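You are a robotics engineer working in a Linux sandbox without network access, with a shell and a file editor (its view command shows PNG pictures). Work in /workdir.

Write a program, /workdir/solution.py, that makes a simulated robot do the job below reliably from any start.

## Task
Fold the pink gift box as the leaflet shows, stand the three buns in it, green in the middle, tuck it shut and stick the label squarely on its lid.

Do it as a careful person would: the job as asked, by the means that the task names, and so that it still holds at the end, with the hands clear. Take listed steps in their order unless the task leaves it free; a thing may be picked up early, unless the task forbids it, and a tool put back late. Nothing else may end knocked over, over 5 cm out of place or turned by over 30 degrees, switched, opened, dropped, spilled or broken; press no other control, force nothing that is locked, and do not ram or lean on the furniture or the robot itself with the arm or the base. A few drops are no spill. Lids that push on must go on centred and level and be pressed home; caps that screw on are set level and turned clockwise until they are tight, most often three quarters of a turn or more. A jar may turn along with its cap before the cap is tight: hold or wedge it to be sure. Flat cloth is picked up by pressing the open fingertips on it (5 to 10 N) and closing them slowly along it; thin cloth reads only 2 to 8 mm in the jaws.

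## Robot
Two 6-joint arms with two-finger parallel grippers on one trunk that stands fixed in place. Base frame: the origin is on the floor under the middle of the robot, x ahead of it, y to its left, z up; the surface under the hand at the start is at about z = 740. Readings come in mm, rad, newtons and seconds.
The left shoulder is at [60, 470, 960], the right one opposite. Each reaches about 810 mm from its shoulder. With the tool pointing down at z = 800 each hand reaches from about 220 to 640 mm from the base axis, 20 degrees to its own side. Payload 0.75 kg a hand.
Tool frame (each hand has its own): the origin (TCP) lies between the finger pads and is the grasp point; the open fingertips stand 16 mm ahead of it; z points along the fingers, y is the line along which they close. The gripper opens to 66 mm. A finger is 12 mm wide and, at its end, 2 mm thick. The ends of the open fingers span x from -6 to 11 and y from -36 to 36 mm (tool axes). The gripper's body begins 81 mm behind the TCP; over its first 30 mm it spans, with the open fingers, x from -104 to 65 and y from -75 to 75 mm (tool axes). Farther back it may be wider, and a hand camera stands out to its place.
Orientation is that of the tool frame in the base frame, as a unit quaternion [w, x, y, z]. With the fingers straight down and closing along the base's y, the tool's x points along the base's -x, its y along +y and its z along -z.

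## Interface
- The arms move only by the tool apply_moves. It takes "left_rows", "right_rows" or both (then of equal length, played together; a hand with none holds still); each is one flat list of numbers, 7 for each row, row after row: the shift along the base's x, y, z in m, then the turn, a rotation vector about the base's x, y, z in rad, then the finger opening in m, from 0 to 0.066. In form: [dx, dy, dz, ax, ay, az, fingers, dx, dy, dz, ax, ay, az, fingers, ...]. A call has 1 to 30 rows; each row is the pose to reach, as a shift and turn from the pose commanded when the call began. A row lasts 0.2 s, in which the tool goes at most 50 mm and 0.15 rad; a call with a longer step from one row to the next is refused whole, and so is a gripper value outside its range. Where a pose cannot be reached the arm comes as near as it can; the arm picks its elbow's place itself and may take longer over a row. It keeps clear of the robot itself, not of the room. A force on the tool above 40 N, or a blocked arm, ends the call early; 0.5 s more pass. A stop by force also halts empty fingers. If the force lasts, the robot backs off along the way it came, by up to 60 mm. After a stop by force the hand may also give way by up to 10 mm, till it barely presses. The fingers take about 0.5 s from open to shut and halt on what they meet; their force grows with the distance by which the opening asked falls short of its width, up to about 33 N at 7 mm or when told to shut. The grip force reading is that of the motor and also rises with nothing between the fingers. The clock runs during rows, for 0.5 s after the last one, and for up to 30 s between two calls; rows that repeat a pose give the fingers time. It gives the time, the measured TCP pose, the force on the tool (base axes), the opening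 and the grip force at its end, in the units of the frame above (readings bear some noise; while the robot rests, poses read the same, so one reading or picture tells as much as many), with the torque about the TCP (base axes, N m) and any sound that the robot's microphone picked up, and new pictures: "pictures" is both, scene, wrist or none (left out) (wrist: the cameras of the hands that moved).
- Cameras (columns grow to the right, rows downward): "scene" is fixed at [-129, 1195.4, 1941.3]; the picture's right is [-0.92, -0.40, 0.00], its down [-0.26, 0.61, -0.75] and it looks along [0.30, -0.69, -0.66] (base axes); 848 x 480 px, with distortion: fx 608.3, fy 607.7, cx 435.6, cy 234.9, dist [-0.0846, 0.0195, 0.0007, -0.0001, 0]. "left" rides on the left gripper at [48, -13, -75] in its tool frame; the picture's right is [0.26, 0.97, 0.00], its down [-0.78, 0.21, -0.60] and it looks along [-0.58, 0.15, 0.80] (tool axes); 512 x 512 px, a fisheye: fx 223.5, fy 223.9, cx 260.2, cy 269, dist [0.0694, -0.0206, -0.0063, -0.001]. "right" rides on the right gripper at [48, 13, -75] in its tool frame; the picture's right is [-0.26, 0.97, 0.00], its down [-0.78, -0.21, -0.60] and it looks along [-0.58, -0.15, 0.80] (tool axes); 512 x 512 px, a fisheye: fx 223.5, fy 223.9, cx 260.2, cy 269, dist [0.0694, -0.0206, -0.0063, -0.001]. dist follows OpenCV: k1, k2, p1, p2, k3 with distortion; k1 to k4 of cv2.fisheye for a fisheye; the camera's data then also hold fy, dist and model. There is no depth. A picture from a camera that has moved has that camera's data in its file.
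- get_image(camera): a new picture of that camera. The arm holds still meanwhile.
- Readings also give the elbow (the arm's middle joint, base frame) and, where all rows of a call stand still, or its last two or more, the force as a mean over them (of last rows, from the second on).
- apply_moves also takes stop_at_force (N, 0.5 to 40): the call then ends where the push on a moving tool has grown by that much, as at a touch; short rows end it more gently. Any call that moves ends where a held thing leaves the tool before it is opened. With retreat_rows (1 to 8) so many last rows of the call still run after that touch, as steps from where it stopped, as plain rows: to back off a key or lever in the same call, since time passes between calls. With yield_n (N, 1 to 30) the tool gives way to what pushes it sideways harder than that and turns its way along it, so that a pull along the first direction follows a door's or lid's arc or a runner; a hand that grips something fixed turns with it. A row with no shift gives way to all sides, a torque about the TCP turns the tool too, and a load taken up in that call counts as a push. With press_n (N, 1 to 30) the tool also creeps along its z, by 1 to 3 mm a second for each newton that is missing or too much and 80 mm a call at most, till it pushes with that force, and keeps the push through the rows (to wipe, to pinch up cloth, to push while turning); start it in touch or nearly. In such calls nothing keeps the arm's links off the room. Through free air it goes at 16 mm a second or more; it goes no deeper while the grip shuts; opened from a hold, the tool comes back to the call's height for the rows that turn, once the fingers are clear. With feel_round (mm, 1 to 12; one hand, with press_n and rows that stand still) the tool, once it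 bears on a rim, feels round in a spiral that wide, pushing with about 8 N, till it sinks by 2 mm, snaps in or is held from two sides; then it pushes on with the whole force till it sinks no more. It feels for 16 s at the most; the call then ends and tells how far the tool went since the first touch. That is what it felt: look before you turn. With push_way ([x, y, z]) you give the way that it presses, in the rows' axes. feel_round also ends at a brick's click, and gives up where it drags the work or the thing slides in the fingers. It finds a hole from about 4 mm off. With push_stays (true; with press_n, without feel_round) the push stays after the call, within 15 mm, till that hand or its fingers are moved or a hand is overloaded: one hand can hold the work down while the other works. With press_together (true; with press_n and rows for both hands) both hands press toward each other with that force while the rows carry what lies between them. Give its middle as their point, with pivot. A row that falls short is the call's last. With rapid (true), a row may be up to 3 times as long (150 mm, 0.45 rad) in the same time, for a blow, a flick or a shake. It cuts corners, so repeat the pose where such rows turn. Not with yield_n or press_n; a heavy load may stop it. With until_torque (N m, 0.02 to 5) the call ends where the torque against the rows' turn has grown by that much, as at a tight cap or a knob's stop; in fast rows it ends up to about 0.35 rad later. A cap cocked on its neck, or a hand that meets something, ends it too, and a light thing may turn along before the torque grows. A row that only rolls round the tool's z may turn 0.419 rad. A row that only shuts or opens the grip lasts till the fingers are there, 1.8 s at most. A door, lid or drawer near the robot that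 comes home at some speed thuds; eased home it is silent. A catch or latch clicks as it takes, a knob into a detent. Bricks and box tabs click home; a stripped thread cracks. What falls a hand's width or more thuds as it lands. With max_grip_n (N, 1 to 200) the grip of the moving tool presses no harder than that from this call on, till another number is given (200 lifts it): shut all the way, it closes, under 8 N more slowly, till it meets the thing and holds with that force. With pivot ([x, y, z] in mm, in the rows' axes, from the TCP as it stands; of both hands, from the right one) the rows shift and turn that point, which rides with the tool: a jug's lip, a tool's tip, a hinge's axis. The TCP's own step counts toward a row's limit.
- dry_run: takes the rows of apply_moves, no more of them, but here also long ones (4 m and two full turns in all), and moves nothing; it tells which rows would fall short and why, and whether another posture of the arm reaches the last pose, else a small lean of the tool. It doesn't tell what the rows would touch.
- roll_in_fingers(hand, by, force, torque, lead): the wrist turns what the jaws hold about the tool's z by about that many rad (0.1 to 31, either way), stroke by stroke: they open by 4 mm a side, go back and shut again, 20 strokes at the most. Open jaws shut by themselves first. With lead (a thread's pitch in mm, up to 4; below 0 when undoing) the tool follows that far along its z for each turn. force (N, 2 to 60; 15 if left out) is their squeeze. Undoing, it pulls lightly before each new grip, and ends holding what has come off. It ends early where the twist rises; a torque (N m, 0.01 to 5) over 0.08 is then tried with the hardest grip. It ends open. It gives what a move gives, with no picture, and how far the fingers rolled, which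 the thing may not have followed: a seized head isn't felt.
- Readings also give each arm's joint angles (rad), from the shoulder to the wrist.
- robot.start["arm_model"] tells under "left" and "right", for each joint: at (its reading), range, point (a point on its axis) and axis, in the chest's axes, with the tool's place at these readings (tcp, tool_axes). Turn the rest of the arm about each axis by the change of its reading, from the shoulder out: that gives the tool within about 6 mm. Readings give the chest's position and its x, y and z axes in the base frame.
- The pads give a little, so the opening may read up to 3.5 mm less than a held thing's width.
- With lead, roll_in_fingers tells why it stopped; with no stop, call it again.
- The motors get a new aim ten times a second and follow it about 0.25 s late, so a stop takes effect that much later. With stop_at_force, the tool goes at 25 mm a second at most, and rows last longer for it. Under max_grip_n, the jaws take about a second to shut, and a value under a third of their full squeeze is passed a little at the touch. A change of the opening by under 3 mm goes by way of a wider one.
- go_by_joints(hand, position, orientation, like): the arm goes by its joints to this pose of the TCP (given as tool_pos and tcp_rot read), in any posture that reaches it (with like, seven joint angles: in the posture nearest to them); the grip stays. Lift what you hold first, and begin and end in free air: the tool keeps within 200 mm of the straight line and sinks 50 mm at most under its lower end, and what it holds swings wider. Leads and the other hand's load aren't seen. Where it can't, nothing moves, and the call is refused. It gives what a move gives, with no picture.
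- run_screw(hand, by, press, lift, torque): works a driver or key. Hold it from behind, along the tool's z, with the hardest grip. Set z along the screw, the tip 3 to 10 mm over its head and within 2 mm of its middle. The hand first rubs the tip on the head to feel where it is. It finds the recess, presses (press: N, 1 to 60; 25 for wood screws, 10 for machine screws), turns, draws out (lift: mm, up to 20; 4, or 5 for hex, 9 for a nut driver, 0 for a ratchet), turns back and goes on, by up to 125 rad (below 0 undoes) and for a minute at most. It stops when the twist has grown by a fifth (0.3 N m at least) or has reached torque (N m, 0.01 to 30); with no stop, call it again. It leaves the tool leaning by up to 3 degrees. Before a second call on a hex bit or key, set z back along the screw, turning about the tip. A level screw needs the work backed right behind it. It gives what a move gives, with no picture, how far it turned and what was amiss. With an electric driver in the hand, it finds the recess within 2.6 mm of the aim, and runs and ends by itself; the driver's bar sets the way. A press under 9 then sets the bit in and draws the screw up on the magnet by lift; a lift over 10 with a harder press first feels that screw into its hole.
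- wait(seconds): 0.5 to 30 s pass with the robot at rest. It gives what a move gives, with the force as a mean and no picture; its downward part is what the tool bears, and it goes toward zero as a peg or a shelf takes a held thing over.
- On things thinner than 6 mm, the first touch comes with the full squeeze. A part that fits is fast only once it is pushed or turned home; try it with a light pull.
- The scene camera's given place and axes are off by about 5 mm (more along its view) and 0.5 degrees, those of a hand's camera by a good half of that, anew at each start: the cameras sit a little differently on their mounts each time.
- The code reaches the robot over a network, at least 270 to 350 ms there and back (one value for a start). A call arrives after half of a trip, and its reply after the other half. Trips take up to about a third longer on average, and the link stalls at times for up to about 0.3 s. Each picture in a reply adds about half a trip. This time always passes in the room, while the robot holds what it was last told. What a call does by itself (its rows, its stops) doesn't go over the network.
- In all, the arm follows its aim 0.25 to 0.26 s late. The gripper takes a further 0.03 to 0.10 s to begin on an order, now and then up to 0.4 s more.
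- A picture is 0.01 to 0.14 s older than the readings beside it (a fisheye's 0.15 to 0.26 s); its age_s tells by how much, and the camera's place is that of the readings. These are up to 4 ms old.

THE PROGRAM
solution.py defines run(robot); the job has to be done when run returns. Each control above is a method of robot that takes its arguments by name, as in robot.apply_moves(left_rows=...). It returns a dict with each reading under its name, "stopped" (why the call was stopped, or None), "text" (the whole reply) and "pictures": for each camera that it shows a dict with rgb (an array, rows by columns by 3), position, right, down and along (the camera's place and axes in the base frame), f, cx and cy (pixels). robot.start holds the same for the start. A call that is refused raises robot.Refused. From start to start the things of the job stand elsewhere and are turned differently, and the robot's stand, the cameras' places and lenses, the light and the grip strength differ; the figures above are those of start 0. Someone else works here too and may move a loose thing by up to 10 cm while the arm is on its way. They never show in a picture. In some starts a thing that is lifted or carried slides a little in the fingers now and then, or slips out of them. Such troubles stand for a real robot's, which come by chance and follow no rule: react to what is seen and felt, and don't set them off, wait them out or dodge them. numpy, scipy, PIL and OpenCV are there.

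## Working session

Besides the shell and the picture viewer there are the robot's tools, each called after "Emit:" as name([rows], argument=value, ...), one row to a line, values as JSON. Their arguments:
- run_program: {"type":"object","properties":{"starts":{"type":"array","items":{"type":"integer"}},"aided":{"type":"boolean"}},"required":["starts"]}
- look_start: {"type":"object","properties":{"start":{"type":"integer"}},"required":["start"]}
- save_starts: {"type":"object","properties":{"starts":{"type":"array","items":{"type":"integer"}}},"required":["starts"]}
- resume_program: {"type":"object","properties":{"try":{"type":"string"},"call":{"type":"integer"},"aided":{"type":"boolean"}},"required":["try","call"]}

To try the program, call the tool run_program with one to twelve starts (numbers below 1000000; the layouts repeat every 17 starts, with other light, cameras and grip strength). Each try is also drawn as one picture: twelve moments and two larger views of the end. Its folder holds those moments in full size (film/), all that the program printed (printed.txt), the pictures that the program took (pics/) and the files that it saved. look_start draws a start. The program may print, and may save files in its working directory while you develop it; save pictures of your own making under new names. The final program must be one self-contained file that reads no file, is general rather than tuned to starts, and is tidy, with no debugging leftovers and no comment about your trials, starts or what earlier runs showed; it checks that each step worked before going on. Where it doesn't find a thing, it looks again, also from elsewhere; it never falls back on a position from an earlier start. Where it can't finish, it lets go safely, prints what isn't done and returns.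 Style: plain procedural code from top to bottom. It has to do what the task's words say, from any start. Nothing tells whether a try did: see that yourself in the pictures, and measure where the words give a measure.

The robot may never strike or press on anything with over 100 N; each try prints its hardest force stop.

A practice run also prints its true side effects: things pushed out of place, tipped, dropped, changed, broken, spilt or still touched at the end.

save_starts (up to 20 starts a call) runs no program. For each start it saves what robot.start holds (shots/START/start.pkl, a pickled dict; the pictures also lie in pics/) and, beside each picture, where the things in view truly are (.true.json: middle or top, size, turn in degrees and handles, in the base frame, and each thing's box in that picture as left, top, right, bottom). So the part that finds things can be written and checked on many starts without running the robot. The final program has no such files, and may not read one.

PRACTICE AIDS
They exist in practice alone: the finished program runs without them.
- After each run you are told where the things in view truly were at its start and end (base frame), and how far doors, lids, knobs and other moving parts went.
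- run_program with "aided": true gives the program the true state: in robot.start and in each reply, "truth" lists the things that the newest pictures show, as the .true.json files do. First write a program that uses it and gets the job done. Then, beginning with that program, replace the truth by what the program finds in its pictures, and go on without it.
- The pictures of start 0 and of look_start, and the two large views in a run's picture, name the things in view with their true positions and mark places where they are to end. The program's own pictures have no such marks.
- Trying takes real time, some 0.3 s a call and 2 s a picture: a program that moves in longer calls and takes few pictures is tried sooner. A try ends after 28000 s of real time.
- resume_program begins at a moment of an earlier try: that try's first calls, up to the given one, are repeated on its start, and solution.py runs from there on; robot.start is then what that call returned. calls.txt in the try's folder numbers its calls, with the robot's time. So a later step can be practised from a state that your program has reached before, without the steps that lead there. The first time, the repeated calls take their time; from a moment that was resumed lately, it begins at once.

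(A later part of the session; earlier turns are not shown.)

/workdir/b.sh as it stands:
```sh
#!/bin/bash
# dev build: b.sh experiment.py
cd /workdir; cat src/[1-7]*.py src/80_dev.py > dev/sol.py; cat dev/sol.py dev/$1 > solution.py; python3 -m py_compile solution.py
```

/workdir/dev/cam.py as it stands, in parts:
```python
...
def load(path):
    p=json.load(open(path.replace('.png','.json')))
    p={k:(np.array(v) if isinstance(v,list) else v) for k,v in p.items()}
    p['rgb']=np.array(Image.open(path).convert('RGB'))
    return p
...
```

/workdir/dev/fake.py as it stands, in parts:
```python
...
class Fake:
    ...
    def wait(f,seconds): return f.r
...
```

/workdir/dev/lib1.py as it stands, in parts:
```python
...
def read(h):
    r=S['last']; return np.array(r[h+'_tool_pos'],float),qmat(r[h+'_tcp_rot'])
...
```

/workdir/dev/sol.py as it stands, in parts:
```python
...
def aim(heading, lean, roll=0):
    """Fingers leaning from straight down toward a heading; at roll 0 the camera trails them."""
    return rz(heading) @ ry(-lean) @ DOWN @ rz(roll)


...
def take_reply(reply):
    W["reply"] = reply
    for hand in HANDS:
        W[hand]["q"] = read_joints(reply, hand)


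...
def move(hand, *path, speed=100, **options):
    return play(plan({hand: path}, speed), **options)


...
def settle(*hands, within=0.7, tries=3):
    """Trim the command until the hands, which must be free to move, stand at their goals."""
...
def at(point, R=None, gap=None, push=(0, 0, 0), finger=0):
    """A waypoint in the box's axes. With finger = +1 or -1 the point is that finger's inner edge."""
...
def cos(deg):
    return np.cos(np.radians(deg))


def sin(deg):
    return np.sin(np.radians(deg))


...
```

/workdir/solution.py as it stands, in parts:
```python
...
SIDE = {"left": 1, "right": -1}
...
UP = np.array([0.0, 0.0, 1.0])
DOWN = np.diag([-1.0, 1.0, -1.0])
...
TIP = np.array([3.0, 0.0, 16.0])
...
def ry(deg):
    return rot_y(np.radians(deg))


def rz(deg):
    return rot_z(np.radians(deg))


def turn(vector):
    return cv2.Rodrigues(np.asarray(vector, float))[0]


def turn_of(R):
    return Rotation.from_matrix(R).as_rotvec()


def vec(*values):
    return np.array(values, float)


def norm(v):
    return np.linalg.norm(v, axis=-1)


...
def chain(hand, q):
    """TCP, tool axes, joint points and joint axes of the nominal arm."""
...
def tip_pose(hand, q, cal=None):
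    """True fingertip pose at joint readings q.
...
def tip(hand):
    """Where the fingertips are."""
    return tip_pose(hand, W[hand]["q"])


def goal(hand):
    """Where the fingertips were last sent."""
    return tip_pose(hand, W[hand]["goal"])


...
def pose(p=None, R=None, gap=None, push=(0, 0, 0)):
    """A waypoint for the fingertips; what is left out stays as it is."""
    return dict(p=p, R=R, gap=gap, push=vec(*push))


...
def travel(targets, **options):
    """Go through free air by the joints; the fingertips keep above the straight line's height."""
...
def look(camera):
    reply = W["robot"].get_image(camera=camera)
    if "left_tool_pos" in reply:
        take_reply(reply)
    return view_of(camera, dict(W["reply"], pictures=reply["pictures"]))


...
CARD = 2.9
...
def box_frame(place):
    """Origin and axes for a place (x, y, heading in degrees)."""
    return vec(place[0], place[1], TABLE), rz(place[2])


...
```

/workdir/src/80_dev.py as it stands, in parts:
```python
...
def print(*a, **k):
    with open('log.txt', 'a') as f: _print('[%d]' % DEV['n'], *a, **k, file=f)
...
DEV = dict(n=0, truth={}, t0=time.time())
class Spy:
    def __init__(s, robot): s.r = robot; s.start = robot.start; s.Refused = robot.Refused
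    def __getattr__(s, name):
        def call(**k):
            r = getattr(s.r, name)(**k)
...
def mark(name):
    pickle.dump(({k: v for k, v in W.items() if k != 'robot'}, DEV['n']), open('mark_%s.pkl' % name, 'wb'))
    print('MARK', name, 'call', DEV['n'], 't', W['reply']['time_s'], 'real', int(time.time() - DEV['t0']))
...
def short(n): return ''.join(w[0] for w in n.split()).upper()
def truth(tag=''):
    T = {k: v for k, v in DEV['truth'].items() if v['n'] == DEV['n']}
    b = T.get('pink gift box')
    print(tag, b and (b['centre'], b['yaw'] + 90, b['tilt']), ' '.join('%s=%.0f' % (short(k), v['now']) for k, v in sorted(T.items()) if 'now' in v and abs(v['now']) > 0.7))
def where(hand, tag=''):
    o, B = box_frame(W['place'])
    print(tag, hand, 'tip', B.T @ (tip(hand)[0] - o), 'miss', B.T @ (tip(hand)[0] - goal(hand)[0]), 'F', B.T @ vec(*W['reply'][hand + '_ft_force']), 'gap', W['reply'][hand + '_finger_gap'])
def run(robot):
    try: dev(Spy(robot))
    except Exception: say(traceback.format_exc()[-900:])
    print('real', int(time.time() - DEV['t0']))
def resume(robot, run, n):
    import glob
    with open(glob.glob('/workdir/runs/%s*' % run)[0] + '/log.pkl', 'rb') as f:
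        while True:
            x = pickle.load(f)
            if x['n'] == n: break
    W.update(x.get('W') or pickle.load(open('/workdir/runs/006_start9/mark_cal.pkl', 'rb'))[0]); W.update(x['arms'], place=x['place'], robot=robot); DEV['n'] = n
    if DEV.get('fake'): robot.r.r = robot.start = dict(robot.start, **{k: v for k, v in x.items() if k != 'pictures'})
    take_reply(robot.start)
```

Emit:
resume_program(try="008_start9", call=47, aided=true)

```text
start 9: the program ran to its end; ended at 287 s after 31 calls; force stops 0; side effects: gift box is still touched; picture: runs/009_start9/film.png
truly, at the start (base frame, mm): pink gift box middle [351.0, 5.0, 741.0], turned -90.0 degrees; purple cased bun middle [291.0, 362.0, 759.0], turned -103.0 degrees; green cased bun middle [383.0, 335.0, 759.0], turned -61.0 degrees; purple cased bun middle [547.0, 235.0, 759.0], turned 18.0 degrees; order label middle [438.0, -392.0, 815.0], turned -74.0 degrees; pink gift box right outer wall middle [351.0, -127.0, 741.0], turned to -0.0 degrees (shut 90.0, open 0.0); pink gift box right front ear middle [272.0, -117.0, 741.0], turned to -0.0 degrees (shut 90.0, open 0.0); pink gift box right wall top middle [351.0, -160.0, 741.0], turned to -0.0 degrees (shut 90.0, open 0.0); pink gift box right back ear middle [430.0, -117.0, 741.0], turned to 0.0 degrees (shut 90.0, open 0.0); pink gift box front wall middle [271.0, 5.0, 741.0], turned to 0.0 degrees (shut 90.0, open 0.0); pink gift box right inner wall middle [351.0, -191.0, 741.0], turned to -0.0 degrees (shut 90.0, open 0.0); pink gift box back wall middle [432.0, 5.0, 741.0], turned to -0.0 degrees (shut 90.0, open 0.0); pink gift box right lid wing middle [511.0, -108.0, 741.0], turned to 0.0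 degrees (shut 90.0, open 0.0); pink gift box lid middle [510.0, 5.0, 741.0], turned to -0.0 degrees (shut 90.0, open 0.0); pink gift box left inner wall middle [351.0, 202.0, 741.0], turned to -0.0 degrees (shut 90.0, open 0.0); pink gift box left outer wall middle [351.0, 138.0, 741.0], turned to -0.0 degrees (shut 90.0, open 0.0)
truly, at the end (base frame, mm): pink gift box middle [352.0, 7.0, 741.0], turned -90.0 degrees; purple cased bun middle [291.0, 362.0, 759.0], turned -103.0 degrees; green cased bun middle [383.0, 335.0, 759.0], turned -61.0 degrees; purple cased bun middle [547.0, 235.0, 759.0], turned 18.0 degrees; order label middle [438.0, -392.0, 815.0], turned -74.0 degrees; pink gift box left outer wall middle [351.0, 140.0, 742.0], turned to 0.2 degrees (shut 90.0, open 0.0); pink gift box right front ear middle [274.0, -89.0, 763.0], turned to 102.3 degrees (shut 90.0, open 0.0); pink gift box right wall top middle [353.0, -158.0, 742.0], turned to -0.4 degrees (shut 90.0, open 0.0); pink gift box left wall top middle [351.0, 172.0, 742.0], turned to -0.0 degrees (shut 90.0, open 0.0); pink gift box right inner wall middle [354.0, -189.0, 742.0], turned to -0.4 degrees (shut 90.0, open 0.0); pink gift box left front ear middle [272.0, 129.0, 742.0], turned to 0.0 degrees (shut 90.0, open 0.0); pink gift box left back ear middle [431.0, 130.0, 742.0], turned to 0.1 degrees (shut 90.0, open 0.0); pink gift box right outer wall middle [353.0, -126.0, 742.0], turned to 0.5 degrees (shut 90.0, open 0.0); pink gift box front wall middle [272.0, 6.0, 742.0], turned to 0.0 degrees (shut 90.0, open 0.0); pink gift box back wall middle [433.0, 8.0, 742.0], turned to 0.0 degrees (shut 90.0, open 0.0); pink gift box left inner wall middle [351.0, 203.0, 742.0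], turned to -0.0 degrees (shut 90.0, open 0.0)
truly, parts that move: pink gift box right outer wall turns from 90 (shut) to 0 (open) degrees: -0 at the start, -0 to 0.7 on the way, 0.5 at the end; pink gift box right front ear turns from 90 (shut) to 0 (open) degrees: -0 at the start, -0 to 170.7 on the way, 102.3 at the end; pink gift box right wall top turns from 90 (shut) to 0 (open) degrees: -0 at the start, -0.6 to 10.5 on the way, -0.4 at the end; pink gift box right back ear turns from 90 (shut) to 0 (open) degrees: 0 at the start, 0 to 1.3 on the way, 1.3 at the end; pink gift box front wall turns from 90 (shut) to 0 (open) degrees: 0 at the start, 0 to 0.6 on the way, 0 at the end; pink gift box right inner wall turns from 90 (shut) to 0 (open) degrees: -0 at the start, -0.5 to 11.1 on the way, -0.4 at the end; pink gift box back wall turns from 90 (shut) to 0 (open) degrees: -0 at the start, -0 to -0 on the way, 0 at the end; pink gift box right lid wing turns from 90 (shut) to 0 (open) degrees: 0 at the start, 0 to 0 on the way, -0 at the end
```

```bash
cd /workdir && cat $(ls -d runs/* | tail -1)/log.txt; tail -3 runs/008*/calls.txt | cut -c1-200
```

```text
[48]  right tip [ -79.4 -118.3   29. ] miss [-1.4  0.5 -1.3] F [-2.1 -1.1  2.2] gap 66.0
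[48] under ([352.0, 7.0, 741.0], 0.0, 0) RFE=19
[49]  right tip [ -77.2 -101.4   57.1] miss [ 0.8 -1.9 -1.6] F [ 0.1 -2.4 -3. ] gap 66.0
[49] pushed ([352.0, 7.0, 741.0], 0.0, 0) RFE=51
[50] released ([352.0, 7.0, 741.0], 0.0, 0) RFE=23
[51]  right tip [-76.9 -81.9  62.5] miss [ 1.1 -1.1 -2.3] F [-3.2 -3.2  1.9] gap 66.0
[51] pushed ([352.0, 7.0, 741.0], 0.0, 0) RFE=80
[52] released ([352.0, 7.0, 741.0], 0.0, 0) RFE=39
[53] later ([352.0, 7.0, 741.0], 0.0, 0) RFE=39
[54] 90 right tip [ -76.1 -104.6   37.1] miss [ 1.9 -2.6 -2.4] F [-1.1 -4.   1.7] gap 0.0
[54] pushed ([352.0, 7.0, 741.0], 0.0, 0) RFE=80
[55] released ([352.0, 7.0, 741.0], 0.0, 0) RFE=42
[56] 5 s ([352.0, 7.0, 741.0], 0.0, 0) RFE=42
[58] 90 right tip [ -77.3 -103.    37.7] miss [ 0.7 -1.  -1.8] F [-1.  -2.2  1.2] gap 0.0
[58] pushed ([352.0, 7.0, 741.0], 0.0, 0) RFE=83
[59] released ([352.0, 7.0, 741.0], 0.0, 0) RFE=47
[60] 5 s ([352.0, 7.0, 741.0], 0.0, 0) RFE=47
[61] 110 right tip [-77.3 -90.2  36.3] miss [ 0.7 -1.3 -1.6] F [-1.9 -4.4  1.9] gap 0.0
[61] pushed ([352.0, 7.0, 741.0], 0.0, 0) RFE=103
[62] released ([352.0, 7.0, 741.0], 0.0, 0) RFE=53
[63] 5 s ([352.0, 7.0, 741.0], 0.0, 0) RFE=53
[64] 130 right tip [-78.1 -77.5  30.7] miss [-0.1 -0.4 -1.2] F [-2.9 -3.8  2. ] gap 0.0
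[64] pushed ([352.0, 7.0, 741.0], 0.0, 0) RFE=125
[65] released ([352.0, 7.0, 741.0], 0.0, 0) RFE=64
[66] 5 s ([352.0, 7.0, 741.0], 0.0, 0) RFE=64
[67] 150 right tip [-78.2 -69.2  21.7] miss [-0.2 -1.1 -0.6] F [-2.4 -2.6  3.1] gap 0.0
[67] pushed ([352.0, 7.0, 741.0], 0.0, 0) RFE=144
[68] released ([352.0, 7.0, 741.0], 0.0, 0) RFE=74
[69] 5 s ([352.0, 7.0, 741.0], 0.0, 0) RFE=74
[70] 170 right tip [-77.3 -62.8  10.4] miss [0.7 0.2 0.3] F [-1.3 -2.6  2.6] gap 0.0
[70] pushed ([352.0, 7.0, 741.0], 0.0, 0) RFE=167
[71] released ([352.0, 7.0, 741.0], 0.0, 0) RFE=87
[72] 5 s ([352.0, 7.0, 741.0], 0.0, 0) RFE=87
[74] 170 right tip [-77.3 -62.2   8.2] miss [ 0.7  0.7 -1.9] F [-1.6 -1.7  2.6] gap 0.0
[74] pushed ([352.0, 7.0, 741.0], 0.0, 0) RFE=171
[75] released ([352.0, 7.0, 741.0], 0.0, 0) RFE=102
[76] 5 s ([352.0, 7.0, 741.0], 0.0, 0) RFE=102
[77] 30 s ([352.0, 7.0, 741.0], 0.0, 0) RFE=102
[78] real 269
45 123.0 s apply_moves
46 125.0 s apply_moves
47 141.0 s wait
```

```bash
cd /workdir && sed -i "s/if k != 'pictures'})/if k not in ('pictures', 'arms', 'place', 'W', 'box', 'n', 'call')})/" src/80_dev.py && cat > dev/e7.py <<'EOF'
def dev(robot):
    resume(robot,'009',78)
    f=1 if aim(90,20,90)[2,1]<0 else -1
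    P=lambda x,y,z,push=(0,0,0),g=0,l=0,f=f:at((x,y,z),aim(90,l,90),g,push,f)
    x,hinge=-78,100
    arc=lambda a,r=38,o=2,**k:P(x,-hinge-r*cos(a)-o*sin(a),1.5+r*sin(a)-o*cos(a),**k)
    for a in (70,40,5):
        move('right',P(x,-130,70),P(x,-70,70),*[arc(b,o=-3) for b in np.linspace(135,a,10)],pictures='wrist'); where('right',a); truth('pushed')
        move('right',*[arc(b,o=-3) for b in np.linspace(a,135,6)],P(x,-70,70)); truth('released')
    move('right',P(x,-160,70),arc(15,60,l=35))
    for a,hold in ((130,0),(130,5),(130,10),(130,20),(130,30)):
        move('right',*[arc(b,l=35) for b in np.linspace(15,a,10)],speed=100); 
        if hold: take_reply(robot.wait(seconds=hold))
        truth('pushed %d'%hold)
        move('right',*[arc(b,l=35) for b in np.linspace(a,15,6)]); truth('released')
    # pinch lift of the inner wall
    Q=lambda l,g,z=3,F=0:P(27,-168,z,(0,0,-F),g,l,-f)
    move('right',P(x,-190,70),Q(2,66,60),Q(2,66,10)); settle('right'); where('right')
    move('right',Q(2,66),Q(2,66,F=10),speed=30,pictures='wrist'); where('right','down'); truth()
    move('right',dict(Q(2,56,F=10),gap=54),speed=20); where('right','shut'); truth()
    for l in (-5,-10,-20,-30,-45):
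        move('right',dict(Q(l,56,F=10),gap=54),speed=40); where('right',l); truth()
    move('right',Q(-45,66),Q(-30,66,50)); truth('released')
EOF
./b.sh e7.py && python3 dev/fake.py
```

```text
fake ok 108 calls 65 s [349.1   6.3   0.4]
```

Emit:
resume_program(try="009_start9", call=78, aided=true)

```text
start 9: the program ran to its end; ended at 426 s after 33 calls; force stops 0; side effects: gift box is still touched; picture: runs/010_start9/film.png
truly, at the start (base frame, mm): pink gift box middle [351.0, 5.0, 741.0], turned -90.0 degrees; purple cased bun middle [291.0, 362.0, 759.0], turned -103.0 degrees; green cased bun middle [383.0, 335.0, 759.0], turned -61.0 degrees; purple cased bun middle [547.0, 235.0, 759.0], turned 18.0 degrees; order label middle [438.0, -392.0, 815.0], turned -74.0 degrees; pink gift box right outer wall middle [351.0, -127.0, 741.0], turned to -0.0 degrees (shut 90.0, open 0.0); pink gift box right front ear middle [272.0, -117.0, 741.0], turned to -0.0 degrees (shut 90.0, open 0.0); pink gift box right wall top middle [351.0, -160.0, 741.0], turned to -0.0 degrees (shut 90.0, open 0.0); pink gift box right back ear middle [430.0, -117.0, 741.0], turned to 0.0 degrees (shut 90.0, open 0.0); pink gift box front wall middle [271.0, 5.0, 741.0], turned to 0.0 degrees (shut 90.0, open 0.0); pink gift box right inner wall middle [351.0, -191.0, 741.0], turned to -0.0 degrees (shut 90.0, open 0.0); pink gift box back wall middle [432.0, 5.0, 741.0], turned to -0.0 degrees (shut 90.0, open 0.0); pink gift box right lid wing middle [511.0, -108.0, 741.0], turned to 0.0 degrees (shut 90.0, open 0.0); pink gift box lid middle [510.0, 5.0, 741.0], turned to -0.0 degrees (shut 90.0, open 0.0); pink gift box left inner wall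 middle [351.0, 202.0, 741.0], turned to -0.0 degrees (shut 90.0, open 0.0); pink gift box left outer wall middle [351.0, 138.0, 741.0], turned to -0.0 degrees (shut 90.0, open 0.0)
truly, at the end (base frame, mm): pink gift box middle [352.0, 7.0, 741.0], turned -90.0 degrees; purple cased bun middle [291.0, 362.0, 759.0], turned -103.0 degrees; purple cased bun middle [547.0, 235.0, 759.0], turned 18.0 degrees; order label middle [438.0, -392.0, 815.0], turned -74.0 degrees; pink gift box left outer wall middle [351.0, 139.0, 742.0], turned to 0.2 degrees (shut 90.0, open 0.0); pink gift box right inner wall middle [354.0, -189.0, 742.0], turned to 0.7 degrees (shut 90.0, open 0.0); pink gift box right wall top middle [353.0, -158.0, 742.0], turned to -0.7 degrees (shut 90.0, open 0.0); pink gift box left wall top middle [351.0, 172.0, 742.0], turned to -0.0 degrees (shut 90.0, open 0.0); pink gift box left front ear middle [272.0, 129.0, 742.0], turned to 0.1 degrees (shut 90.0, open 0.0); pink gift box left back ear middle [430.0, 130.0, 742.0], turned to 0.1 degrees (shut 90.0, open 0.0); pink gift box right outer wall middle [353.0, -126.0, 742.0], turned to 0.1 degrees (shut 90.0, open 0.0); pink gift box front wall middle [272.0, 6.0, 742.0], turned to 0.0 degrees (shut 90.0, open 0.0); pink gift box back wall middle [433.0, 7.0, 741.0], turned to 0.0 degrees (shut 90.0, open 0.0); pink gift box right back ear middle [432.0, -115.0, 742.0], turned to 1.5 degrees (shut 90.0, open 0.0); pink gift box left inner wall middle [351.0, 203.0, 742.0], turned to -0.0 degrees (shut 90.0, open 0.0); pink gift box right front ear middle [274.0, -105.0, 761.0], turned to 59.4 degrees (shut 90.0, open 0.0)
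truly, parts that move: pink gift box right outer wall turns from 90 (shut) to 0 (open) degrees: -0 at the start, -0 to 0.6 on the way, 0.1 at the end; pink gift box right front ear turns from 90 (shut) to 0 (open) degrees: -0 at the start, -0 to 170.7 on the way, 59.4 at the end; pink gift box right wall top turns from 90 (shut) to 0 (open) degrees: -0 at the start, -0.7 to -0 on the way, -0.7 at the end; pink gift box right back ear turns from 90 (shut) to 0 (open) degrees: 0 at the start, 0 to 1.5 on the way, 1.5 at the end; pink gift box front wall turns from 90 (shut) to 0 (open) degrees: 0 at the start, 0 to 0.6 on the way, 0 at the end; pink gift box right inner wall turns from 90 (shut) to 0 (open) degrees: -0 at the start, -0.5 to 0.7 on the way, 0.7 at the end; pink gift box back wall turns from 90 (shut) to 0 (open) degrees: -0 at the start, -0 to -0 on the way, 0 at the end; pink gift box right lid wing turns from 90 (shut) to 0 (open) degrees: 0 at the start, 0 to 0 on the way, 0 at the end
```

```bash
cd /workdir && cat $(ls -d runs/* | tail -1)/log.txt
```

```text
[79] 70 right tip [ -77.5 -109.5   38.5] miss [0.5 0.7 0.3] F [ 1.7  5.6 -1.7] gap 0.0
[79] pushed ([352.0, 7.0, 741.0], 0.0, 0) RBE=1 RFE=67
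[80] released ([352.0, 7.0, 741.0], 0.0, 0) RFE=83
[81] 40 right tip [ -77.6 -125.7   29.1] miss [0.4 1.4 0.8] F [ 1.3  4.1 -2.3] gap 0.0
[81] pushed ([352.0, 7.0, 741.0], 0.0, 0) RBE=1 RFE=40
[82] released ([352.0, 7.0, 741.0], 0.0, 0) RFE=71
[83] 5 right tip [ -77.4 -136.4    8.2] miss [0.6 1.2 0.4] F [0.  2.3 2.3] gap 0.0
[83] pushed ([352.0, 7.0, 741.0], 0.0, 0) RBE=1 RFE=8
[84] released ([352.0, 7.0, 741.0], 0.0, 0) RFE=38
[86] pushed 0 ([352.0, 7.0, 741.0], 0.0, 0) RBE=1 RFE=124
[87] released ([352.0, 7.0, 741.0], 0.0, 0) RBE=1 RFE=58
[89] pushed 5 ([352.0, 7.0, 741.0], 0.0, 0) RBE=2 RFE=127
[90] released ([352.0, 7.0, 741.0], 0.0, 0) RBE=2 RFE=58
[92] pushed 10 ([352.0, 7.0, 741.0], 0.0, 0) RBE=2 RFE=126
[93] released ([352.0, 7.0, 741.0], 0.0, 0) RBE=2 RFE=58
[95] pushed 20 ([352.0, 7.0, 741.0], 0.0, 0) RBE=2 RFE=128
[96] released ([352.0, 7.0, 741.0], 0.0, 0) RBE=2 RFE=59
[98] pushed 30 ([352.0, 7.0, 741.0], 0.0, 0) RBE=2 RFE=128
[99] released ([352.0, 7.0, 741.0], 0.0, 0) RBE=2 RFE=60
[103]  right tip [  27.  -200.2    9.2] miss [0.  0.8 0.4] F [0.4 0.9 1.3] gap 66.0
[104] down right tip [  25.9 -201.8    0.5] miss [-1.1 -0.8 -1.4] F [-1.   0.9 15.4] gap 65.9
[104]  ([352.0, 7.0, 741.0], 0.0, 0) RBE=2 RFE=59
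[105] shut right tip [  25.9 -197.2    0.9] miss [-1.1 -1.2 -1.1] F [-2.9 -4.  16.6] gap 54.1
[105]  ([352.0, 7.0, 741.0], 0.0, 0) RBE=2 RFE=59
[106] -5 right tip [  25.7 -196.8    4.2] miss [-1.3 -0.9 -1.3] F [-4.8 -4.6 18.3] gap 53.6
[106]  ([352.0, 7.0, 741.0], 0.0, 0) RBE=2 RFE=59
[107] -10 right tip [  25.9 -196.7    6.4] miss [-1.1 -1.1 -1.5] F [-5.3 -6.6 16.9] gap 53.4
[107]  ([352.0, 7.0, 741.0], 0.0, 0) RBE=2 RFE=59
[108] -20 right tip [  26.2 -195.1   11.3] miss [-0.8 -0.8 -1.3] F [-4.7 -5.8 17.7] gap 53.0
[108]  ([352.0, 7.0, 741.0], 0.0, 0) RBE=2 RFE=59
[109] -30 right tip [  26.3 -192.8   15.5] miss [-0.7 -0.5 -1.5] F [-5.4 -6.1 17.8] gap 52.6
[109]  ([352.0, 7.0, 741.0], 0.0, 0) RBE=2 RFE=59
[110] -45 right tip [  26.4 -188.    21.1] miss [-0.6 -0.2 -1.7] F [-8.5 -8.8 19.1] gap 51.8
[110]  ([352.0, 7.0, 741.0], 0.0, 0) RBE=2 RFE=59
[111] released ([352.0, 7.0, 741.0], 0.0, 0) RBE=2 RFE=59
[111] real 290
```

```bash
cd /workdir
cat > src/30_box.py <<'EOF'


# ---------------------------------------------------------------- the box as hinged panels

def cos(deg):
    return np.cos(np.radians(deg))


def sin(deg):
    return np.sin(np.radians(deg))


def oblong(x0, x1, y0, y1):
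    return [(x0, y0), (x1, y0), (x1, y1), (x0, y1)]


def list_panels():
    """Name: parent, a point of the hinge, the way out from it and the outline, all in the flat blank."""
    flap = [(208.5, 87.8), (239, 87.8), (246, 86.5), (253, 82), (258, 75), (260, 66)]
    panels = {
        "floor": (None, (0, 0), (1, 0), oblong(-51.5, 51.5, -103.5, 103.5)),
        "front wall": ("floor", (-51.5, 0), (-1, 0), oblong(-110, -51.5, -101, 101)),
        "back wall": ("floor", (51.5, 0), (1, 0), oblong(51.5, 110, -101, 101)),
        "lid": ("back wall", (110, 0), (1, 0), oblong(110, 208.5, -93.2, 93.2)),
        "tuck flap": ("lid", (208.5, 0), (1, 0), [(x, -y) for x, y in flap] + flap[::-1])}
    ear = [(55, 100), (107.5, 100), (106, 123), (92, 147.7), (58.5, 147.7), (55, 144)]
    wing = [(112, 92), (202.5, 92), (185, 141.3), (154.5, 141.3), (131, 125.5), (119.5, 112), (114, 104)]
    for side, s in SIDE.items():
        for name, parent, hinge, outline in (
                ("front ear", "front wall", 100, [(-x, y) for x, y in ear[::-1]]),
                ("back ear", "back wall", 100, ear),
                ("lid wing", "lid", 92, wing),
                ("outer wall", "floor", 103.5, oblong(-53.3, 53.3, 103.5, 161.5)),
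                ("wall top", side + " outer wall", 161.5, oblong(-49, 49, 161.5, 168)),
                ("inner wall", side + " wall top", 168, [(-49, 168), (49, 168), (46, 224.2), (-46, 224.2)])):
            panels[side + " " + name] = (parent, (0, s * hinge), (0, s), [(x, s * y) for x, y in outline[::s]])
    return {name: (parent, vec(*hinge, CARD / 2), vec(*out, 0), np.array(outline, float))
            for name, (parent, hinge, out, outline) in panels.items()}


PANELS = list_panels()


def panel_frame(name, folds):
    """Shift and turn that take a panel's points from the flat blank into the box's axes."""
    parent, hinge, out, _ = PANELS[name]
    if parent is None:
        return np.zeros(3), np.eye(3)
    shift, R = panel_frame(parent, folds)
    fold = turn(np.cross(out, UP) * np.radians(folds.get(name, 0)))
    return shift + R @ (hinge - fold @ hinge), R @ fold


# ---------------------------------------------------------------- poses in the box's axes
# Both hands use the same figures: y and all azimuths count toward the hand's own side.

def grip_axes(wrist, lean, camera):
    """Tool axes with the wrist leaning toward one azimuth and the camera facing out at another."""
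    return rz(wrist) @ ry(lean) @ rz(camera - 180 - wrist) @ DOWN


def at(hand, point, R=None, gap=None, push=(0, 0, 0), finger=0):
    """A waypoint in the box's axes. With finger = +1 or -1 the point is that fingertip's inner edge."""
    origin, B = box_frame(W["place"])
    mirror = np.diag([1.0, SIDE[hand], 1.0])
    B = B @ mirror
    point = vec(*point) - (finger * gap / 2 * R[:, 1] if finger else 0)
    return pose(origin + B @ point, None if R is None else B @ R @ mirror, gap, B @ vec(*push))


def in_box(hand, p):
    origin, B = box_frame(W["place"])
    return (p - origin) @ B * vec(1, SIDE[hand], 1)
EOF
cat >> src/80_dev.py <<'EOF'
def true_place():
    b = DEV['truth']['pink gift box']; hs = [b['yaw'] + 90]
    for k, v in DEV['truth'].items():
        if v['n'] == b['n'] and (k.endswith('outer wall') or k in ('front wall', 'back wall')):
            h = np.degrees(np.arctan2(v['axis'][1], v['axis'][0])); hs.append(hs[0] + (h - hs[0] + 45) % 90 - 45)
    return vec(b['centre'][0], b['centre'][1], np.mean(hs))
def tlocate():
    if DEV.get('fake'): return
    if 'toff' not in W: W['toff'] = W['place'] - true_place()
    W['place'] = true_place() + W['toff']
    W.setdefault('folds', {}).update({k: v['now'] for k, v in DEV['truth'].items() if 'now' in v and v['n'] == DEV['n']})
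def where(hand, tag=''):
    o, B = box_frame(W['place']); m = vec(1, SIDE[hand], 1); r = lambda v: ' '.join('%.1f' % x for x in v)
    T = {k: v for k, v in DEV['truth'].items() if v['n'] == DEV['n']}; b = T.get('pink gift box'); old = DEV.setdefault('shown', {})
    ch = {k: v['now'] for k, v in T.items() if 'now' in v and abs(v['now'] - old.get(k, 0)) > 1.2}; old.update(ch)
    print(tag, hand[0], 'miss', r(m * (B.T @ (tip(hand)[0] - goal(hand)[0]))), 'F', r(m * (B.T @ vec(*W['reply'][hand + '_ft_force']))), 'g', W['reply'][hand + '_finger_gap'], '|',
          b and '%d %d %d h%d t%d' % (*b['centre'], b['yaw'] + 90, b['tilt']), ' '.join('%s=%.0f' % (short(k), v) for k, v in sorted(ch.items())))
EOF
python3 - <<'EOF'
import re
s=open('/workdir/src/80_dev.py').read()
i=s.index("def where(hand"); j=s.index("def run(robot)")
s=s[:i]+s[j:]
s=s.replace("s.r = robot; s.start = robot.start; s.Refused = robot.Refused","\n        s.r = robot; s.start = robot.start; s.Refused = robot.Refused\n        for t in s.start.get('truth', []): DEV['truth'][t['name'].replace('pink gift box ', '')] = dict(t, n=-1)")
open('/workdir/src/80_dev.py','w').write(s)
EOF
cat > dev/geom.py <<'EOF'
"""Convex stand-ins for the gripper, for offline clearance checks. Tip frame: origin at TIP, tool axes."""
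import numpy as np, itertools, cv2
from scipy.spatial import ConvexHull
def box(x,y,b): return np.array([(i-3,j,-k) for i in x for j in y for k in b],float)
def finger(s): return np.r_[box((-1.5,8),(0,2*s),(0,)),box((-20,20),(0,20*s),(45,)),box((-27,27),(0,28*s),(65,95))]
RAW={'f+':finger(1),'f-':finger(-1),'rail':box((-30,35),(-78,78),(95,115)),'eye':box((35,64),(-28,28),(88,112)),'cam':box((-110,-30),(-30,30),(110,155)),'body':box((-30,35),(-35,35),(115,240))}
def prep(v):
    h=ConvexHull(v); pts=[v]
    for a,b,c in v[h.simplices]:
        n=int(max(np.linalg.norm(a-b),np.linalg.norm(a-c))/14)+1
        pts.append(np.array([a+(b-a)*i/n+(c-a)*j/n for i in range(n+1) for j in range(n+1-i)]))
    return np.unique(h.equations.round(4),axis=0),np.unique(np.concatenate(pts).round(1),axis=0),v[h.simplices]
PARTS={k:prep(v) for k,v in RAW.items()}
def off(k,gap): return np.array([0,{'f+':1,'f-':-1}.get(k,0)*gap/2,0])
def clear(p,R,gap,pts):
    loc=(pts-p)@R
    return min((((loc-off(k,gap))@e[:,:3].T+e[:,3]).max(1).min(),k) for k,(e,_,_) in PARTS.items())
def cloud(p,R,gap): return {k:p+(c+off(k,gap))@R.T for k,(_,c,_) in PARTS.items()}
def panel_points(outline,step=4):
    lo,hi=outline.min(0),outline.max(0); o=outline.astype(np.float32)
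    P=[(x,y) for x in np.arange(lo[0],hi[0],step) for y in np.arange(lo[1],hi[1],step) if cv2.pointPolygonTest(o,(float(x),float(y)),False)>=0]
    for a,b in zip(outline,np.roll(outline,1,0)): P+=list(np.linspace(a,b,int(np.linalg.norm(a-b)/2)+2))
    return np.c_[np.array(P),np.full(len(P),1.45)]
EOF
cat > dev/fake.py <<'EOF'
"""Kinematic stand-in for checking rows, reach and clearances offline."""
import sys, importlib.util, pickle, numpy as np, os, geom
spec=importlib.util.spec_from_file_location('s','/workdir/solution.py'); s=importlib.util.module_from_spec(spec); spec.loader.exec_module(s)
PP={k:geom.panel_points(v[3]) for k,v in s.PANELS.items()}
class Fake:
    class Refused(Exception): pass
    def __init__(f,start=9):
        f.start=pickle.load(open(f'/workdir/shots/{start}/start.pkl','rb')); f.r=dict(f.start); f.t=0; f.rows=[]
    def get_image(f,camera): return f.r
    def wait(f,seconds): f.t+=seconds; return f.r
    def apply_moves(f,**k):
        r=dict(f.r)
        for h in s.HANDS:
            if h+'_rows' not in k: continue
            A=np.array(k[h+'_rows']).reshape(-1,7); B=np.r_[np.zeros((1,7)),A]
            for a,b in zip(B[:-1],B[1:]):
                assert s.norm(b[:3]-a[:3])<=0.05 and s.norm(s.turn_of(s.turn(b[3:6])@s.turn(a[3:6]).T))<=0.15,(h,a,b)
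            q=s.W[h]['goal']; p,R=s.chain(h,q)[:2]; x,y,z,w=s.Rotation.from_matrix(R).as_quat()
            r[h+'_tool_pos']=p; r[h+'_tcp_rot']=[w,x,y,z]; r[h+'_joint angles']=np.insert(q,2,0); r[h+'_finger_gap']=A[-1,6]*1000
        f.t+=len(A)*0.2+0.85; r['time_s']=f.t; f.r=r; return r
real_play=s.play
def play(tracks,hold=0,**o):
    W=s.W; worst={}
    def note(k,v,lim,row):
        if v<lim and v<worst.get(k,(1e9,))[0]: worst[k]=(v,row)
    n=max(len(t) for t in tracks.values())
    pts={}
    if 'place' in W and 'folds' in W:
        o_,B=s.box_frame(W['place'])
        for k in PP:
            t,R=s.panel_frame(k,W['folds']); P=o_+(t+PP[k]@R.T)@B.T
            if P[:,2].max()>745 and not any(m in k for m in s.DEV.get('moving',())): pts[k]=P
    for i in range(n):
        st={h:(tracks[h][min(i,len(tracks[h])-1)][:2] if tracks.get(h) else (W[h]['goal'],W[h]['gap'])) for h in s.HANDS}
        po={h:(*s.tip_pose(h,st[h][0]),st[h][1]) for h in s.HANDS}; cl={h:geom.cloud(*po[h]) for h in s.HANDS}
        for k,c in cl['left'].items():
            d,k2=geom.clear(*po['right'],c); note('hands',d,20,'%d %s/%s'%(i,k,k2))
        for h in tracks:
            q=st[h][0]; note(h[0]+' q4',abs(q[4])*100,25,i); note(h[0]+' q2',q[2]*100,55,i); note(h[0]+' lim',100*min((q-s.Q_LOW).min(),(s.Q_HIGH-q).min()),12,i)
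            for k,c in cl[h].items():
                note(h[0]+' table',c[:,2].min()-740,-1.5 if k[0]=='f' else 8,'%d %s'%(i,k))
                note(h[0]+' plate',np.maximum(c[:,0]-173,c[:,2]-805).min(),10,'%d %s'%(i,k))
                note(h[0]+' leaflet',np.maximum((630+(c[:,2]-740)*0.45-c[:,0])*.9,np.abs(c[:,1]-60)-215).min(),10,'%d %s'%(i,k))
            for k,P in pts.items():
                d,k2=geom.clear(*po[h],P); note(h[0]+' '+s.short(k),d-1.45,3,'%d %s'%(i,k2))
    if worst:
        fr=sys._getframe(1); names=[]
        while fr and fr.f_code.co_name!='run': 
            if fr.f_code.co_name not in ('move','move_both'): names.append('%s:%d'%(fr.f_code.co_name,fr.f_lineno-fr.f_code.co_firstlineno))
            fr=fr.f_back
        print(' ',s.DEV['n']+1,'<'.join(names[:2]),n,'rows:','; '.join('%s %.0f (%s)'%(k,*v) for k,v in worst.items()))
    return real_play(tracks,hold,**o)
s.play=play
if __name__=='__main__':
    os.makedirs('/tmp/fake',exist_ok=True); os.chdir('/tmp/fake'); os.system('rm -f log.*')
    s.camera_over_blank=lambda *a:None; s.fit_arms=lambda a,p:(p,[]); sb=s.search_blank; s.search_blank=lambda v: sb(v) if v['camera']=='scene' else None
    f=Fake(int(sys.argv[1]) if len(sys.argv)>1 else 9)
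    def restore(robot,path):
        d,s.DEV['n']=pickle.load(open(path,'rb')); s.W.update(d); s.W['robot']=robot; f.r=dict(d['reply'],pictures=f.start['pictures'])
    s.restore=restore; s.DEV['fake']=True
    s.run(f); print('fake ok',s.DEV['n'],'calls',int(f.t),'s',s.W.get('place'))
EOF
cat > dev/e8.py <<'EOF'
def moving(*names): DEV['moving']=names
def peek(hand,tag=''):
    look(hand); tlocate(); where(hand,tag)
def hold_down(hand,point,R,force=16,gap=66):
    x,y=point
    travel({hand:at(hand,(x,y,70),R,gap)})
    move(hand,at(hand,(x,y,12)),at(hand,(x,y,3)),at(hand,(x,y,3),push=(0,0,-force)),speed=80)
def pry(hand,hinge,out,length,camera,angle):
    """outer finger on the edge, inner on the hinge"""
    inner=-1 if (grip_axes(0,0,camera)[:,1]@vec(cos(out),sin(out),0))>0 else 1
    def P(lean,gap,z=2.9,force=0,asked=None):
        return dict(at(hand,(*hinge,z),grip_axes(out,lean,camera),gap,(0,0,-force),inner),gap=asked or gap)
    wide=min(66,length+10)
    travel({hand:P(2,wide,50)}); move(hand,P(2,wide,8)); settle(hand); where(hand,'over')
    move(hand,P(2,wide),P(2,wide,force=8),speed=30); where(hand,'down')
    move(hand,P(1.5,length,force=8,asked=length-6),hold=3,max_grip_n=10,speed=30); peek(hand,'shut')
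    for a in (angle/3,angle*2/3,angle):
        move(hand,*[P(-b,length,force=8,asked=length-6) for b in np.linspace(a-angle/3,a,4)[1:]]); where(hand,'pry %d'%a)
    move(hand,P(-angle,length+8,6),P(-angle+15,66,50),max_grip_n=200); where(hand,'released')
def dev(robot):
    restore(robot,'/workdir/runs/006_start9/mark_cal.pkl'); tlocate(); W['folds']={}
    travel({'right':at('right',(0,200,100),DOWN,66)})
    hold_down('left',(0,80),grip_axes(80,35,80)); peek('right')
    pry('right',(-26,167),90,57,180,50); mark('side')
    pry('right',(72,99),90,48.5,180,35); mark('ear')
    pry('right',(-51,80),180,59,90,55); mark('front')
EOF
./b.sh e8.py && python3 dev/fake.py
```

```text
Traceback (most recent call last):
  File "/workdir/solution.py", line 688, in run
    try: dev(Spy(robot))
         ~~~^^^^^^^^^^^^
  File "/workdir/solution.py", line 741, in dev
    pry('right',(72,99),90,48.5,180,35); mark('ear')
    ~~~^^^^^^^^^^^^^^^^^^^^^^^^^^^^^^^^
  File "/workdir/solution.py", line 734, in pry
    move(hand,*[P(-b,length,force=8,asked=length-6) for b in np.linspace(a-angle/3,a,4)[1:]]); where(hand,'pry %d'%a)
    ~~~~^^^^^^^^^^^^^^^^^^^^^^^^^^^^^^^^^^^^^^^^^^^^^^^^^^^^^^^^^^^^^^^^^^^^^^^^^^^^^^^^^^^^^
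  File "/workdir/solution.py", line 278, in move
    return play(plan({hand: path}, speed), **options)
                ~~~~^^^^^^^^^^^^^^^^^^^^^
  File "/workdir/solution.py", line 270, in plan
    raise Trouble("the %s hand cannot reach %s" % (hand, np.round(p0 + (p - p0) * t)))
s.Trouble: the right hand cannot reach [ 420. -110.  755.]

fake ok 28 calls 30 s [347.6   8.8   0.4]
```

```bash
cd /workdir && python3 - <<'EOF'
s=open('dev/e8.py').read()
s=s.replace("length,camera,angle):","length,camera,angle,tilt=0):")
s=s.replace("(*hinge,z),grip_axes(out,lean,camera),gap","(*hinge,z+4.75*abs(sin(tilt))),grip_axes(out,lean,camera)@ry(-tilt),gap")
s=s.replace("48.5,180,35)","48.5,180,35,15)")
open('dev/e8.py','w').write(s)
EOF
./b.sh e8.py && python3 dev/fake.py
```

```text
  29 pry:10<dev:5 3 rows: hands 19 (2 cam/body); r lim 11 (2)
  30 pry:11<dev:5 5 rows: r lim 12 (0)
  31 travel:30<pry:6 15 rows: hands 19 (9 cam/cam)
  36 pry:10<dev:6 6 rows: hands 15 (5 cam/cam)
  37 pry:10<dev:6 6 rows: hands 14 (3 cam/cam)
  38 pry:10<dev:6 6 rows: hands 13 (0 cam/cam); r lim 4 (5)
  39 pry:11<dev:6 5 rows: r lim 6 (0); hands 13 (2 cam/cam)
fake ok 39 calls 50 s [347.6   8.8   0.4]
```

Emit:
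resume_program(try="006_start9", call=8, aided=true)

```text
start 9: the program ran to its end; ended at 105 s after 40 calls; force stops 0; side effects: gift box is still touched; picture: runs/011_start9/film.png
truly, at the start (base frame, mm): pink gift box middle [351.0, 5.0, 741.0], turned -90.0 degrees; purple cased bun middle [291.0, 362.0, 759.0], turned -103.0 degrees; green cased bun middle [383.0, 335.0, 759.0], turned -61.0 degrees; purple cased bun middle [547.0, 235.0, 759.0], turned 18.0 degrees; order label middle [438.0, -392.0, 815.0], turned -74.0 degrees; pink gift box right outer wall middle [351.0, -127.0, 741.0], turned to -0.0 degrees (shut 90.0, open 0.0); pink gift box right front ear middle [272.0, -117.0, 741.0], turned to -0.0 degrees (shut 90.0, open 0.0); pink gift box right wall top middle [351.0, -160.0, 741.0], turned to -0.0 degrees (shut 90.0, open 0.0); pink gift box right back ear middle [430.0, -117.0, 741.0], turned to 0.0 degrees (shut 90.0, open 0.0); pink gift box front wall middle [271.0, 5.0, 741.0], turned to 0.0 degrees (shut 90.0, open 0.0); pink gift box right inner wall middle [351.0, -191.0, 741.0], turned to -0.0 degrees (shut 90.0, open 0.0); pink gift box back wall middle [432.0, 5.0, 741.0], turned to -0.0 degrees (shut 90.0, open 0.0); pink gift box right lid wing middle [511.0, -108.0, 741.0], turned to 0.0 degrees (shut 90.0, open 0.0); pink gift box lid middle [510.0, 5.0, 741.0], turned to -0.0 degrees (shut 90.0, open 0.0); pink gift box left inner wall middle [351.0, 202.0, 741.0], turned to -0.0 degrees (shut 90.0, open 0.0); pink gift box left outer wall middle [351.0, 138.0, 741.0], turned to -0.0 degrees (shut 90.0, open 0.0)
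truly, at the end (base frame, mm): pink gift box middle [353.0, 4.0, 741.0], turned -89.0 degrees; purple cased bun middle [291.0, 362.0, 759.0], turned -103.0 degrees; green cased bun middle [383.0, 335.0, 759.0], turned -61.0 degrees; purple cased bun middle [547.0, 235.0, 759.0], turned 18.0 degrees; order label middle [438.0, -392.0, 815.0], turned -74.0 degrees; pink gift box left outer wall middle [352.0, 137.0, 742.0], turned to 0.1 degrees (shut 90.0, open 0.0); pink gift box left wall top middle [351.0, 169.0, 742.0], turned to -0.0 degrees (shut 90.0, open 0.0); pink gift box left back ear middle [431.0, 127.0, 742.0], turned to 0.0 degrees (shut 90.0, open 0.0); pink gift box left front ear middle [273.0, 126.0, 742.0], turned to 0.1 degrees (shut 90.0, open 0.0); pink gift box right front ear middle [275.0, -119.0, 742.0], turned to 0.0 degrees (shut 90.0, open 0.0); pink gift box left inner wall middle [351.0, 200.0, 742.0], turned to -0.0 degrees (shut 90.0, open 0.0); pink gift box front wall middle [273.0, 3.0, 742.0], turned to 0.8 degrees (shut 90.0, open 0.0); pink gift box right outer wall middle [354.0, -129.0, 742.0], turned to 0.0 degrees (shut 90.0, open 0.0); pink gift box back wall middle [434.0, 5.0, 742.0], turned to -0.0 degrees (shut 90.0, open 0.0); pink gift box right wall top middle [355.0, -161.0, 742.0], turned to 0.0 degrees (shut 90.0, open 0.0); pink gift box right inner wall middle [355.0, -190.0, 752.0], turned to 22.3 degrees (shut 90.0, open 0.0)
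truly, parts that move: pink gift box right outer wall turns from 90 (shut) to 0 (open) degrees: -0 at the start, -0.2 to 0.1 on the way, 0 at the end; pink gift box right front ear turns from 90 (shut) to 0 (open) degrees: -0 at the start, -0 to -0 on the way, 0 at the end; pink gift box right wall top turns from 90 (shut) to 0 (open) degrees: -0 at the start, -0 to 4.7 on the way, 0 at the end; pink gift box right back ear turns from 90 (shut) to 0 (open) degrees: 0 at the start, 0 to 0.2 on the way, 0 at the end; pink gift box front wall turns from 90 (shut) to 0 (open) degrees: 0 at the start, 0 to 0.8 on the way, 0.8 at the end; pink gift box right inner wall turns from 90 (shut) to 0 (open) degrees: -0 at the start, -0 to 51.6 on the way, 22.3 at the end; pink gift box back wall turns from 90 (shut) to 0 (open) degrees: -0 at the start, -0 to -0 on the way, -0 at the end; pink gift box right lid wing turns from 90 (shut) to 0 (open) degrees: 0 at the start, 0 to 0 on the way, 0 at the end
```

```bash
cd /workdir && cat $(ls -d runs/* | tail -1)/log.txt
```

```text
[12]  r miss 0.2 0.8 -0.1 F -0.3 -0.4 -1.2 g 66.0 | 352 4 741 h0 t0 
[17] over r miss 0.3 -0.3 0.4 F -2.1 2.8 0.5 g 66.0 | 352 4 741 h0 t0 
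[18] down r miss -0.0 -0.7 -0.8 F -2.0 4.3 14.8 g 65.7 | 352 4 741 h0 t0 
[20] shut r miss -0.1 -0.3 -0.8 F -3.1 4.8 13.6 g 57.5 | 352 4 741 h0 t0 
[21] pry 16 r miss -1.3 -0.9 -0.4 F -4.6 5.9 15.3 g 56.9 | 352 4 741 h0 t0 RIW=15 RWT=5
[22] pry 33 r miss -1.3 0.6 -0.9 F -4.9 6.6 14.3 g 53.5 | 352 4 741 h0 t0 RIW=34 RWT=2
[23] pry 50 r miss -1.4 0.3 -0.9 F -6.0 7.1 17.1 g 52.8 | 353 4 741 h0 t0 RIW=52
[24] released r miss 0.9 -0.9 0.9 F 2.0 -5.4 -1.1 g 64.5 | 353 4 741 h0 t0 RIW=22 RWT=0
[24] MARK side call 24 t 65.8 real 31
[29] over r miss 0.2 -1.1 0.0 F -0.3 -0.8 -2.2 g 58.5 | 353 4 741 h0 t0 
[30] down r miss 0.5 -0.6 -0.8 F -2.3 2.3 11.9 g 58.4 | 353 4 741 h0 t0 
[32] shut r miss 0.3 0.2 -0.9 F -1.6 3.2 11.3 g 47.0 | 353 4 741 h0 t0 
[33] pry 11 r miss -0.0 -0.8 -1.0 F -5.4 5.3 15.4 g 45.5 | 353 4 741 h0 t0 
[34] pry 23 r miss -0.0 -2.4 -1.9 F -4.1 4.9 12.8 g 41.7 | 353 4 741 h0 t0 
[35] pry 35 r miss -0.0 -2.6 -2.5 F -6.3 6.9 10.5 g 41.4 | 353 4 741 h0 t0 
[36] released r miss 2.5 -1.1 0.4 F 4.4 -4.4 -1.5 g 65.9 | 353 4 741 h1 t0 
[36] MARK ear call 36 t 83.5 real 52
[41] over r miss 0.3 0.5 -0.5 F -1.8 4.4 2.0 g 65.9 | 353 4 741 h1 t0 
[42] down r miss 0.9 0.5 -0.9 F -2.4 1.7 12.6 g 65.7 | 353 4 741 h1 t0 
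[44] shut r miss 1.0 0.7 -0.9 F -3.1 3.2 10.8 g 58.4 | 353 4 741 h1 t0 
[45] pry 18 r miss 2.8 -0.0 -1.1 F 0.2 1.6 7.5 g 53.4 | 353 4 741 h1 t0 
[46] pry 36 r miss 3.1 0.4 -2.3 F -4.0 6.1 11.5 g 51.8 | 353 4 741 h1 t0 
[47] pry 55 r miss 2.8 0.3 -2.9 F -5.6 7.5 11.7 g 51.4 | 353 4 741 h1 t0 
[48] released r miss 1.1 -1.2 -0.0 F 4.1 -4.0 -1.8 g 65.5 | 353 4 741 h1 t0 
[48] MARK front call 48 t 104.8 real 72
[48] real 72
```

```bash
cd /workdir && sed -n '1,7p' dev/e8.py >> src/80_dev.py && cat > dev/e9.py <<'EOF'
def trial(hand,hinge,out,length,camera,name,lean0,force,under,grip,angle=12,tilt=0):
    inner=-1 if (grip_axes(0,0,camera)[:,1]@vec(cos(out),sin(out),0))>0 else 1
    def P(lean,gap,z=2.9,force=0,asked=None):
        return dict(at(hand,(*hinge,z+4.75*abs(sin(tilt))),grip_axes(out,lean,camera)@ry(-tilt),gap,(0,0,-force),inner),gap=gap if asked is None else asked)
    wide=min(66,length+10)
    move(hand,P(lean0,wide,10),P(lean0,wide,5),P(lean0,wide),P(lean0,wide,force=force),max_grip_n=200)
    move(hand,P(lean0,length,force=force,asked=length-under),hold=3,max_grip_n=grip); g=W['reply'][hand+'_finger_gap'],W['reply'][hand+'_grip_force']
    p,R=tip(hand); zs=[in_box(hand,p+f*inner*g[0]/2*R[:,1]) for f in (1,-1)]
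    move(hand,*[P(b,length,force=10,asked=length-under) for b in np.linspace(lean0,-angle,4)[1:]])
    print(name,(lean0,force,under,grip),'shut',g,'F,E',*zs,'-> %.0f'%DEV['truth'].get(name,{'now':0})['now'],W['reply'][hand+'_finger_gap'],W['reply'][hand+'_grip_force'])
def dev(robot):
    restore(robot,'/workdir/runs/011_start9/mark_front.pkl')
    for hinge,out,length,camera,name in (((-51,80),180,59,90,'front wall'),((72,99),90,48.5,180,'right back ear')):
        travel({'right':at('right',(hinge[0]+30*cos(out),hinge[1]+30*sin(out),40),grip_axes(0,0,camera),66)}); peek('right')
        for par in ((2,3,2,200),(2,3,4,200),(5,3,3,200),(5,8,3,200),(0,8,3,200),(2,8,3,200),(3,3,20,10),(3,3,20,16),(3,8,20,16)):
            trial('right',hinge,out,length,camera,name,*par); tlocate()
        move('right',at('right',(hinge[0]+30*cos(out),hinge[1]+30*sin(out),50),None,66),max_grip_n=200)
EOF
./b.sh e9.py && python3 dev/fake.py
```

```text
  49 travel:30<dev:3 8 rows: hands 12 (1 cam/cam)
  53 trial:8<dev:5 4 rows: hands 18 (3 cam/cam)
  56 trial:8<dev:5 4 rows: hands 18 (3 cam/cam)
  57 trial:5<dev:5 6 rows: r table -3 (4 f+)
  58 trial:6<dev:5 1 rows: r table -2 (0 f+)
  59 trial:8<dev:5 4 rows: hands 18 (3 cam/cam)
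  60 trial:5<dev:5 7 rows: r table -3 (4 f+)
  61 trial:6<dev:5 1 rows: r table -2 (0 f+)
  62 trial:8<dev:5 3 rows: hands 18 (2 cam/cam)
  65 trial:8<dev:5 3 rows: hands 18 (2 cam/cam)
  68 trial:8<dev:5 3 rows: hands 18 (2 cam/cam)
  71 trial:8<dev:5 4 rows: hands 18 (3 cam/cam)
  74 trial:8<dev:5 4 rows: hands 18 (3 cam/cam)
  77 trial:8<dev:5 3 rows: hands 18 (2 cam/cam)
  78 dev:6 3 rows: hands 19 (0 cam/cam)
  87 trial:5<dev:5 6 rows: r table -2 (4 f-)
  90 trial:5<dev:5 7 rows: r table -2 (4 f-)
fake ok 108 calls 104 s [349.6   7.8   1.1]
```

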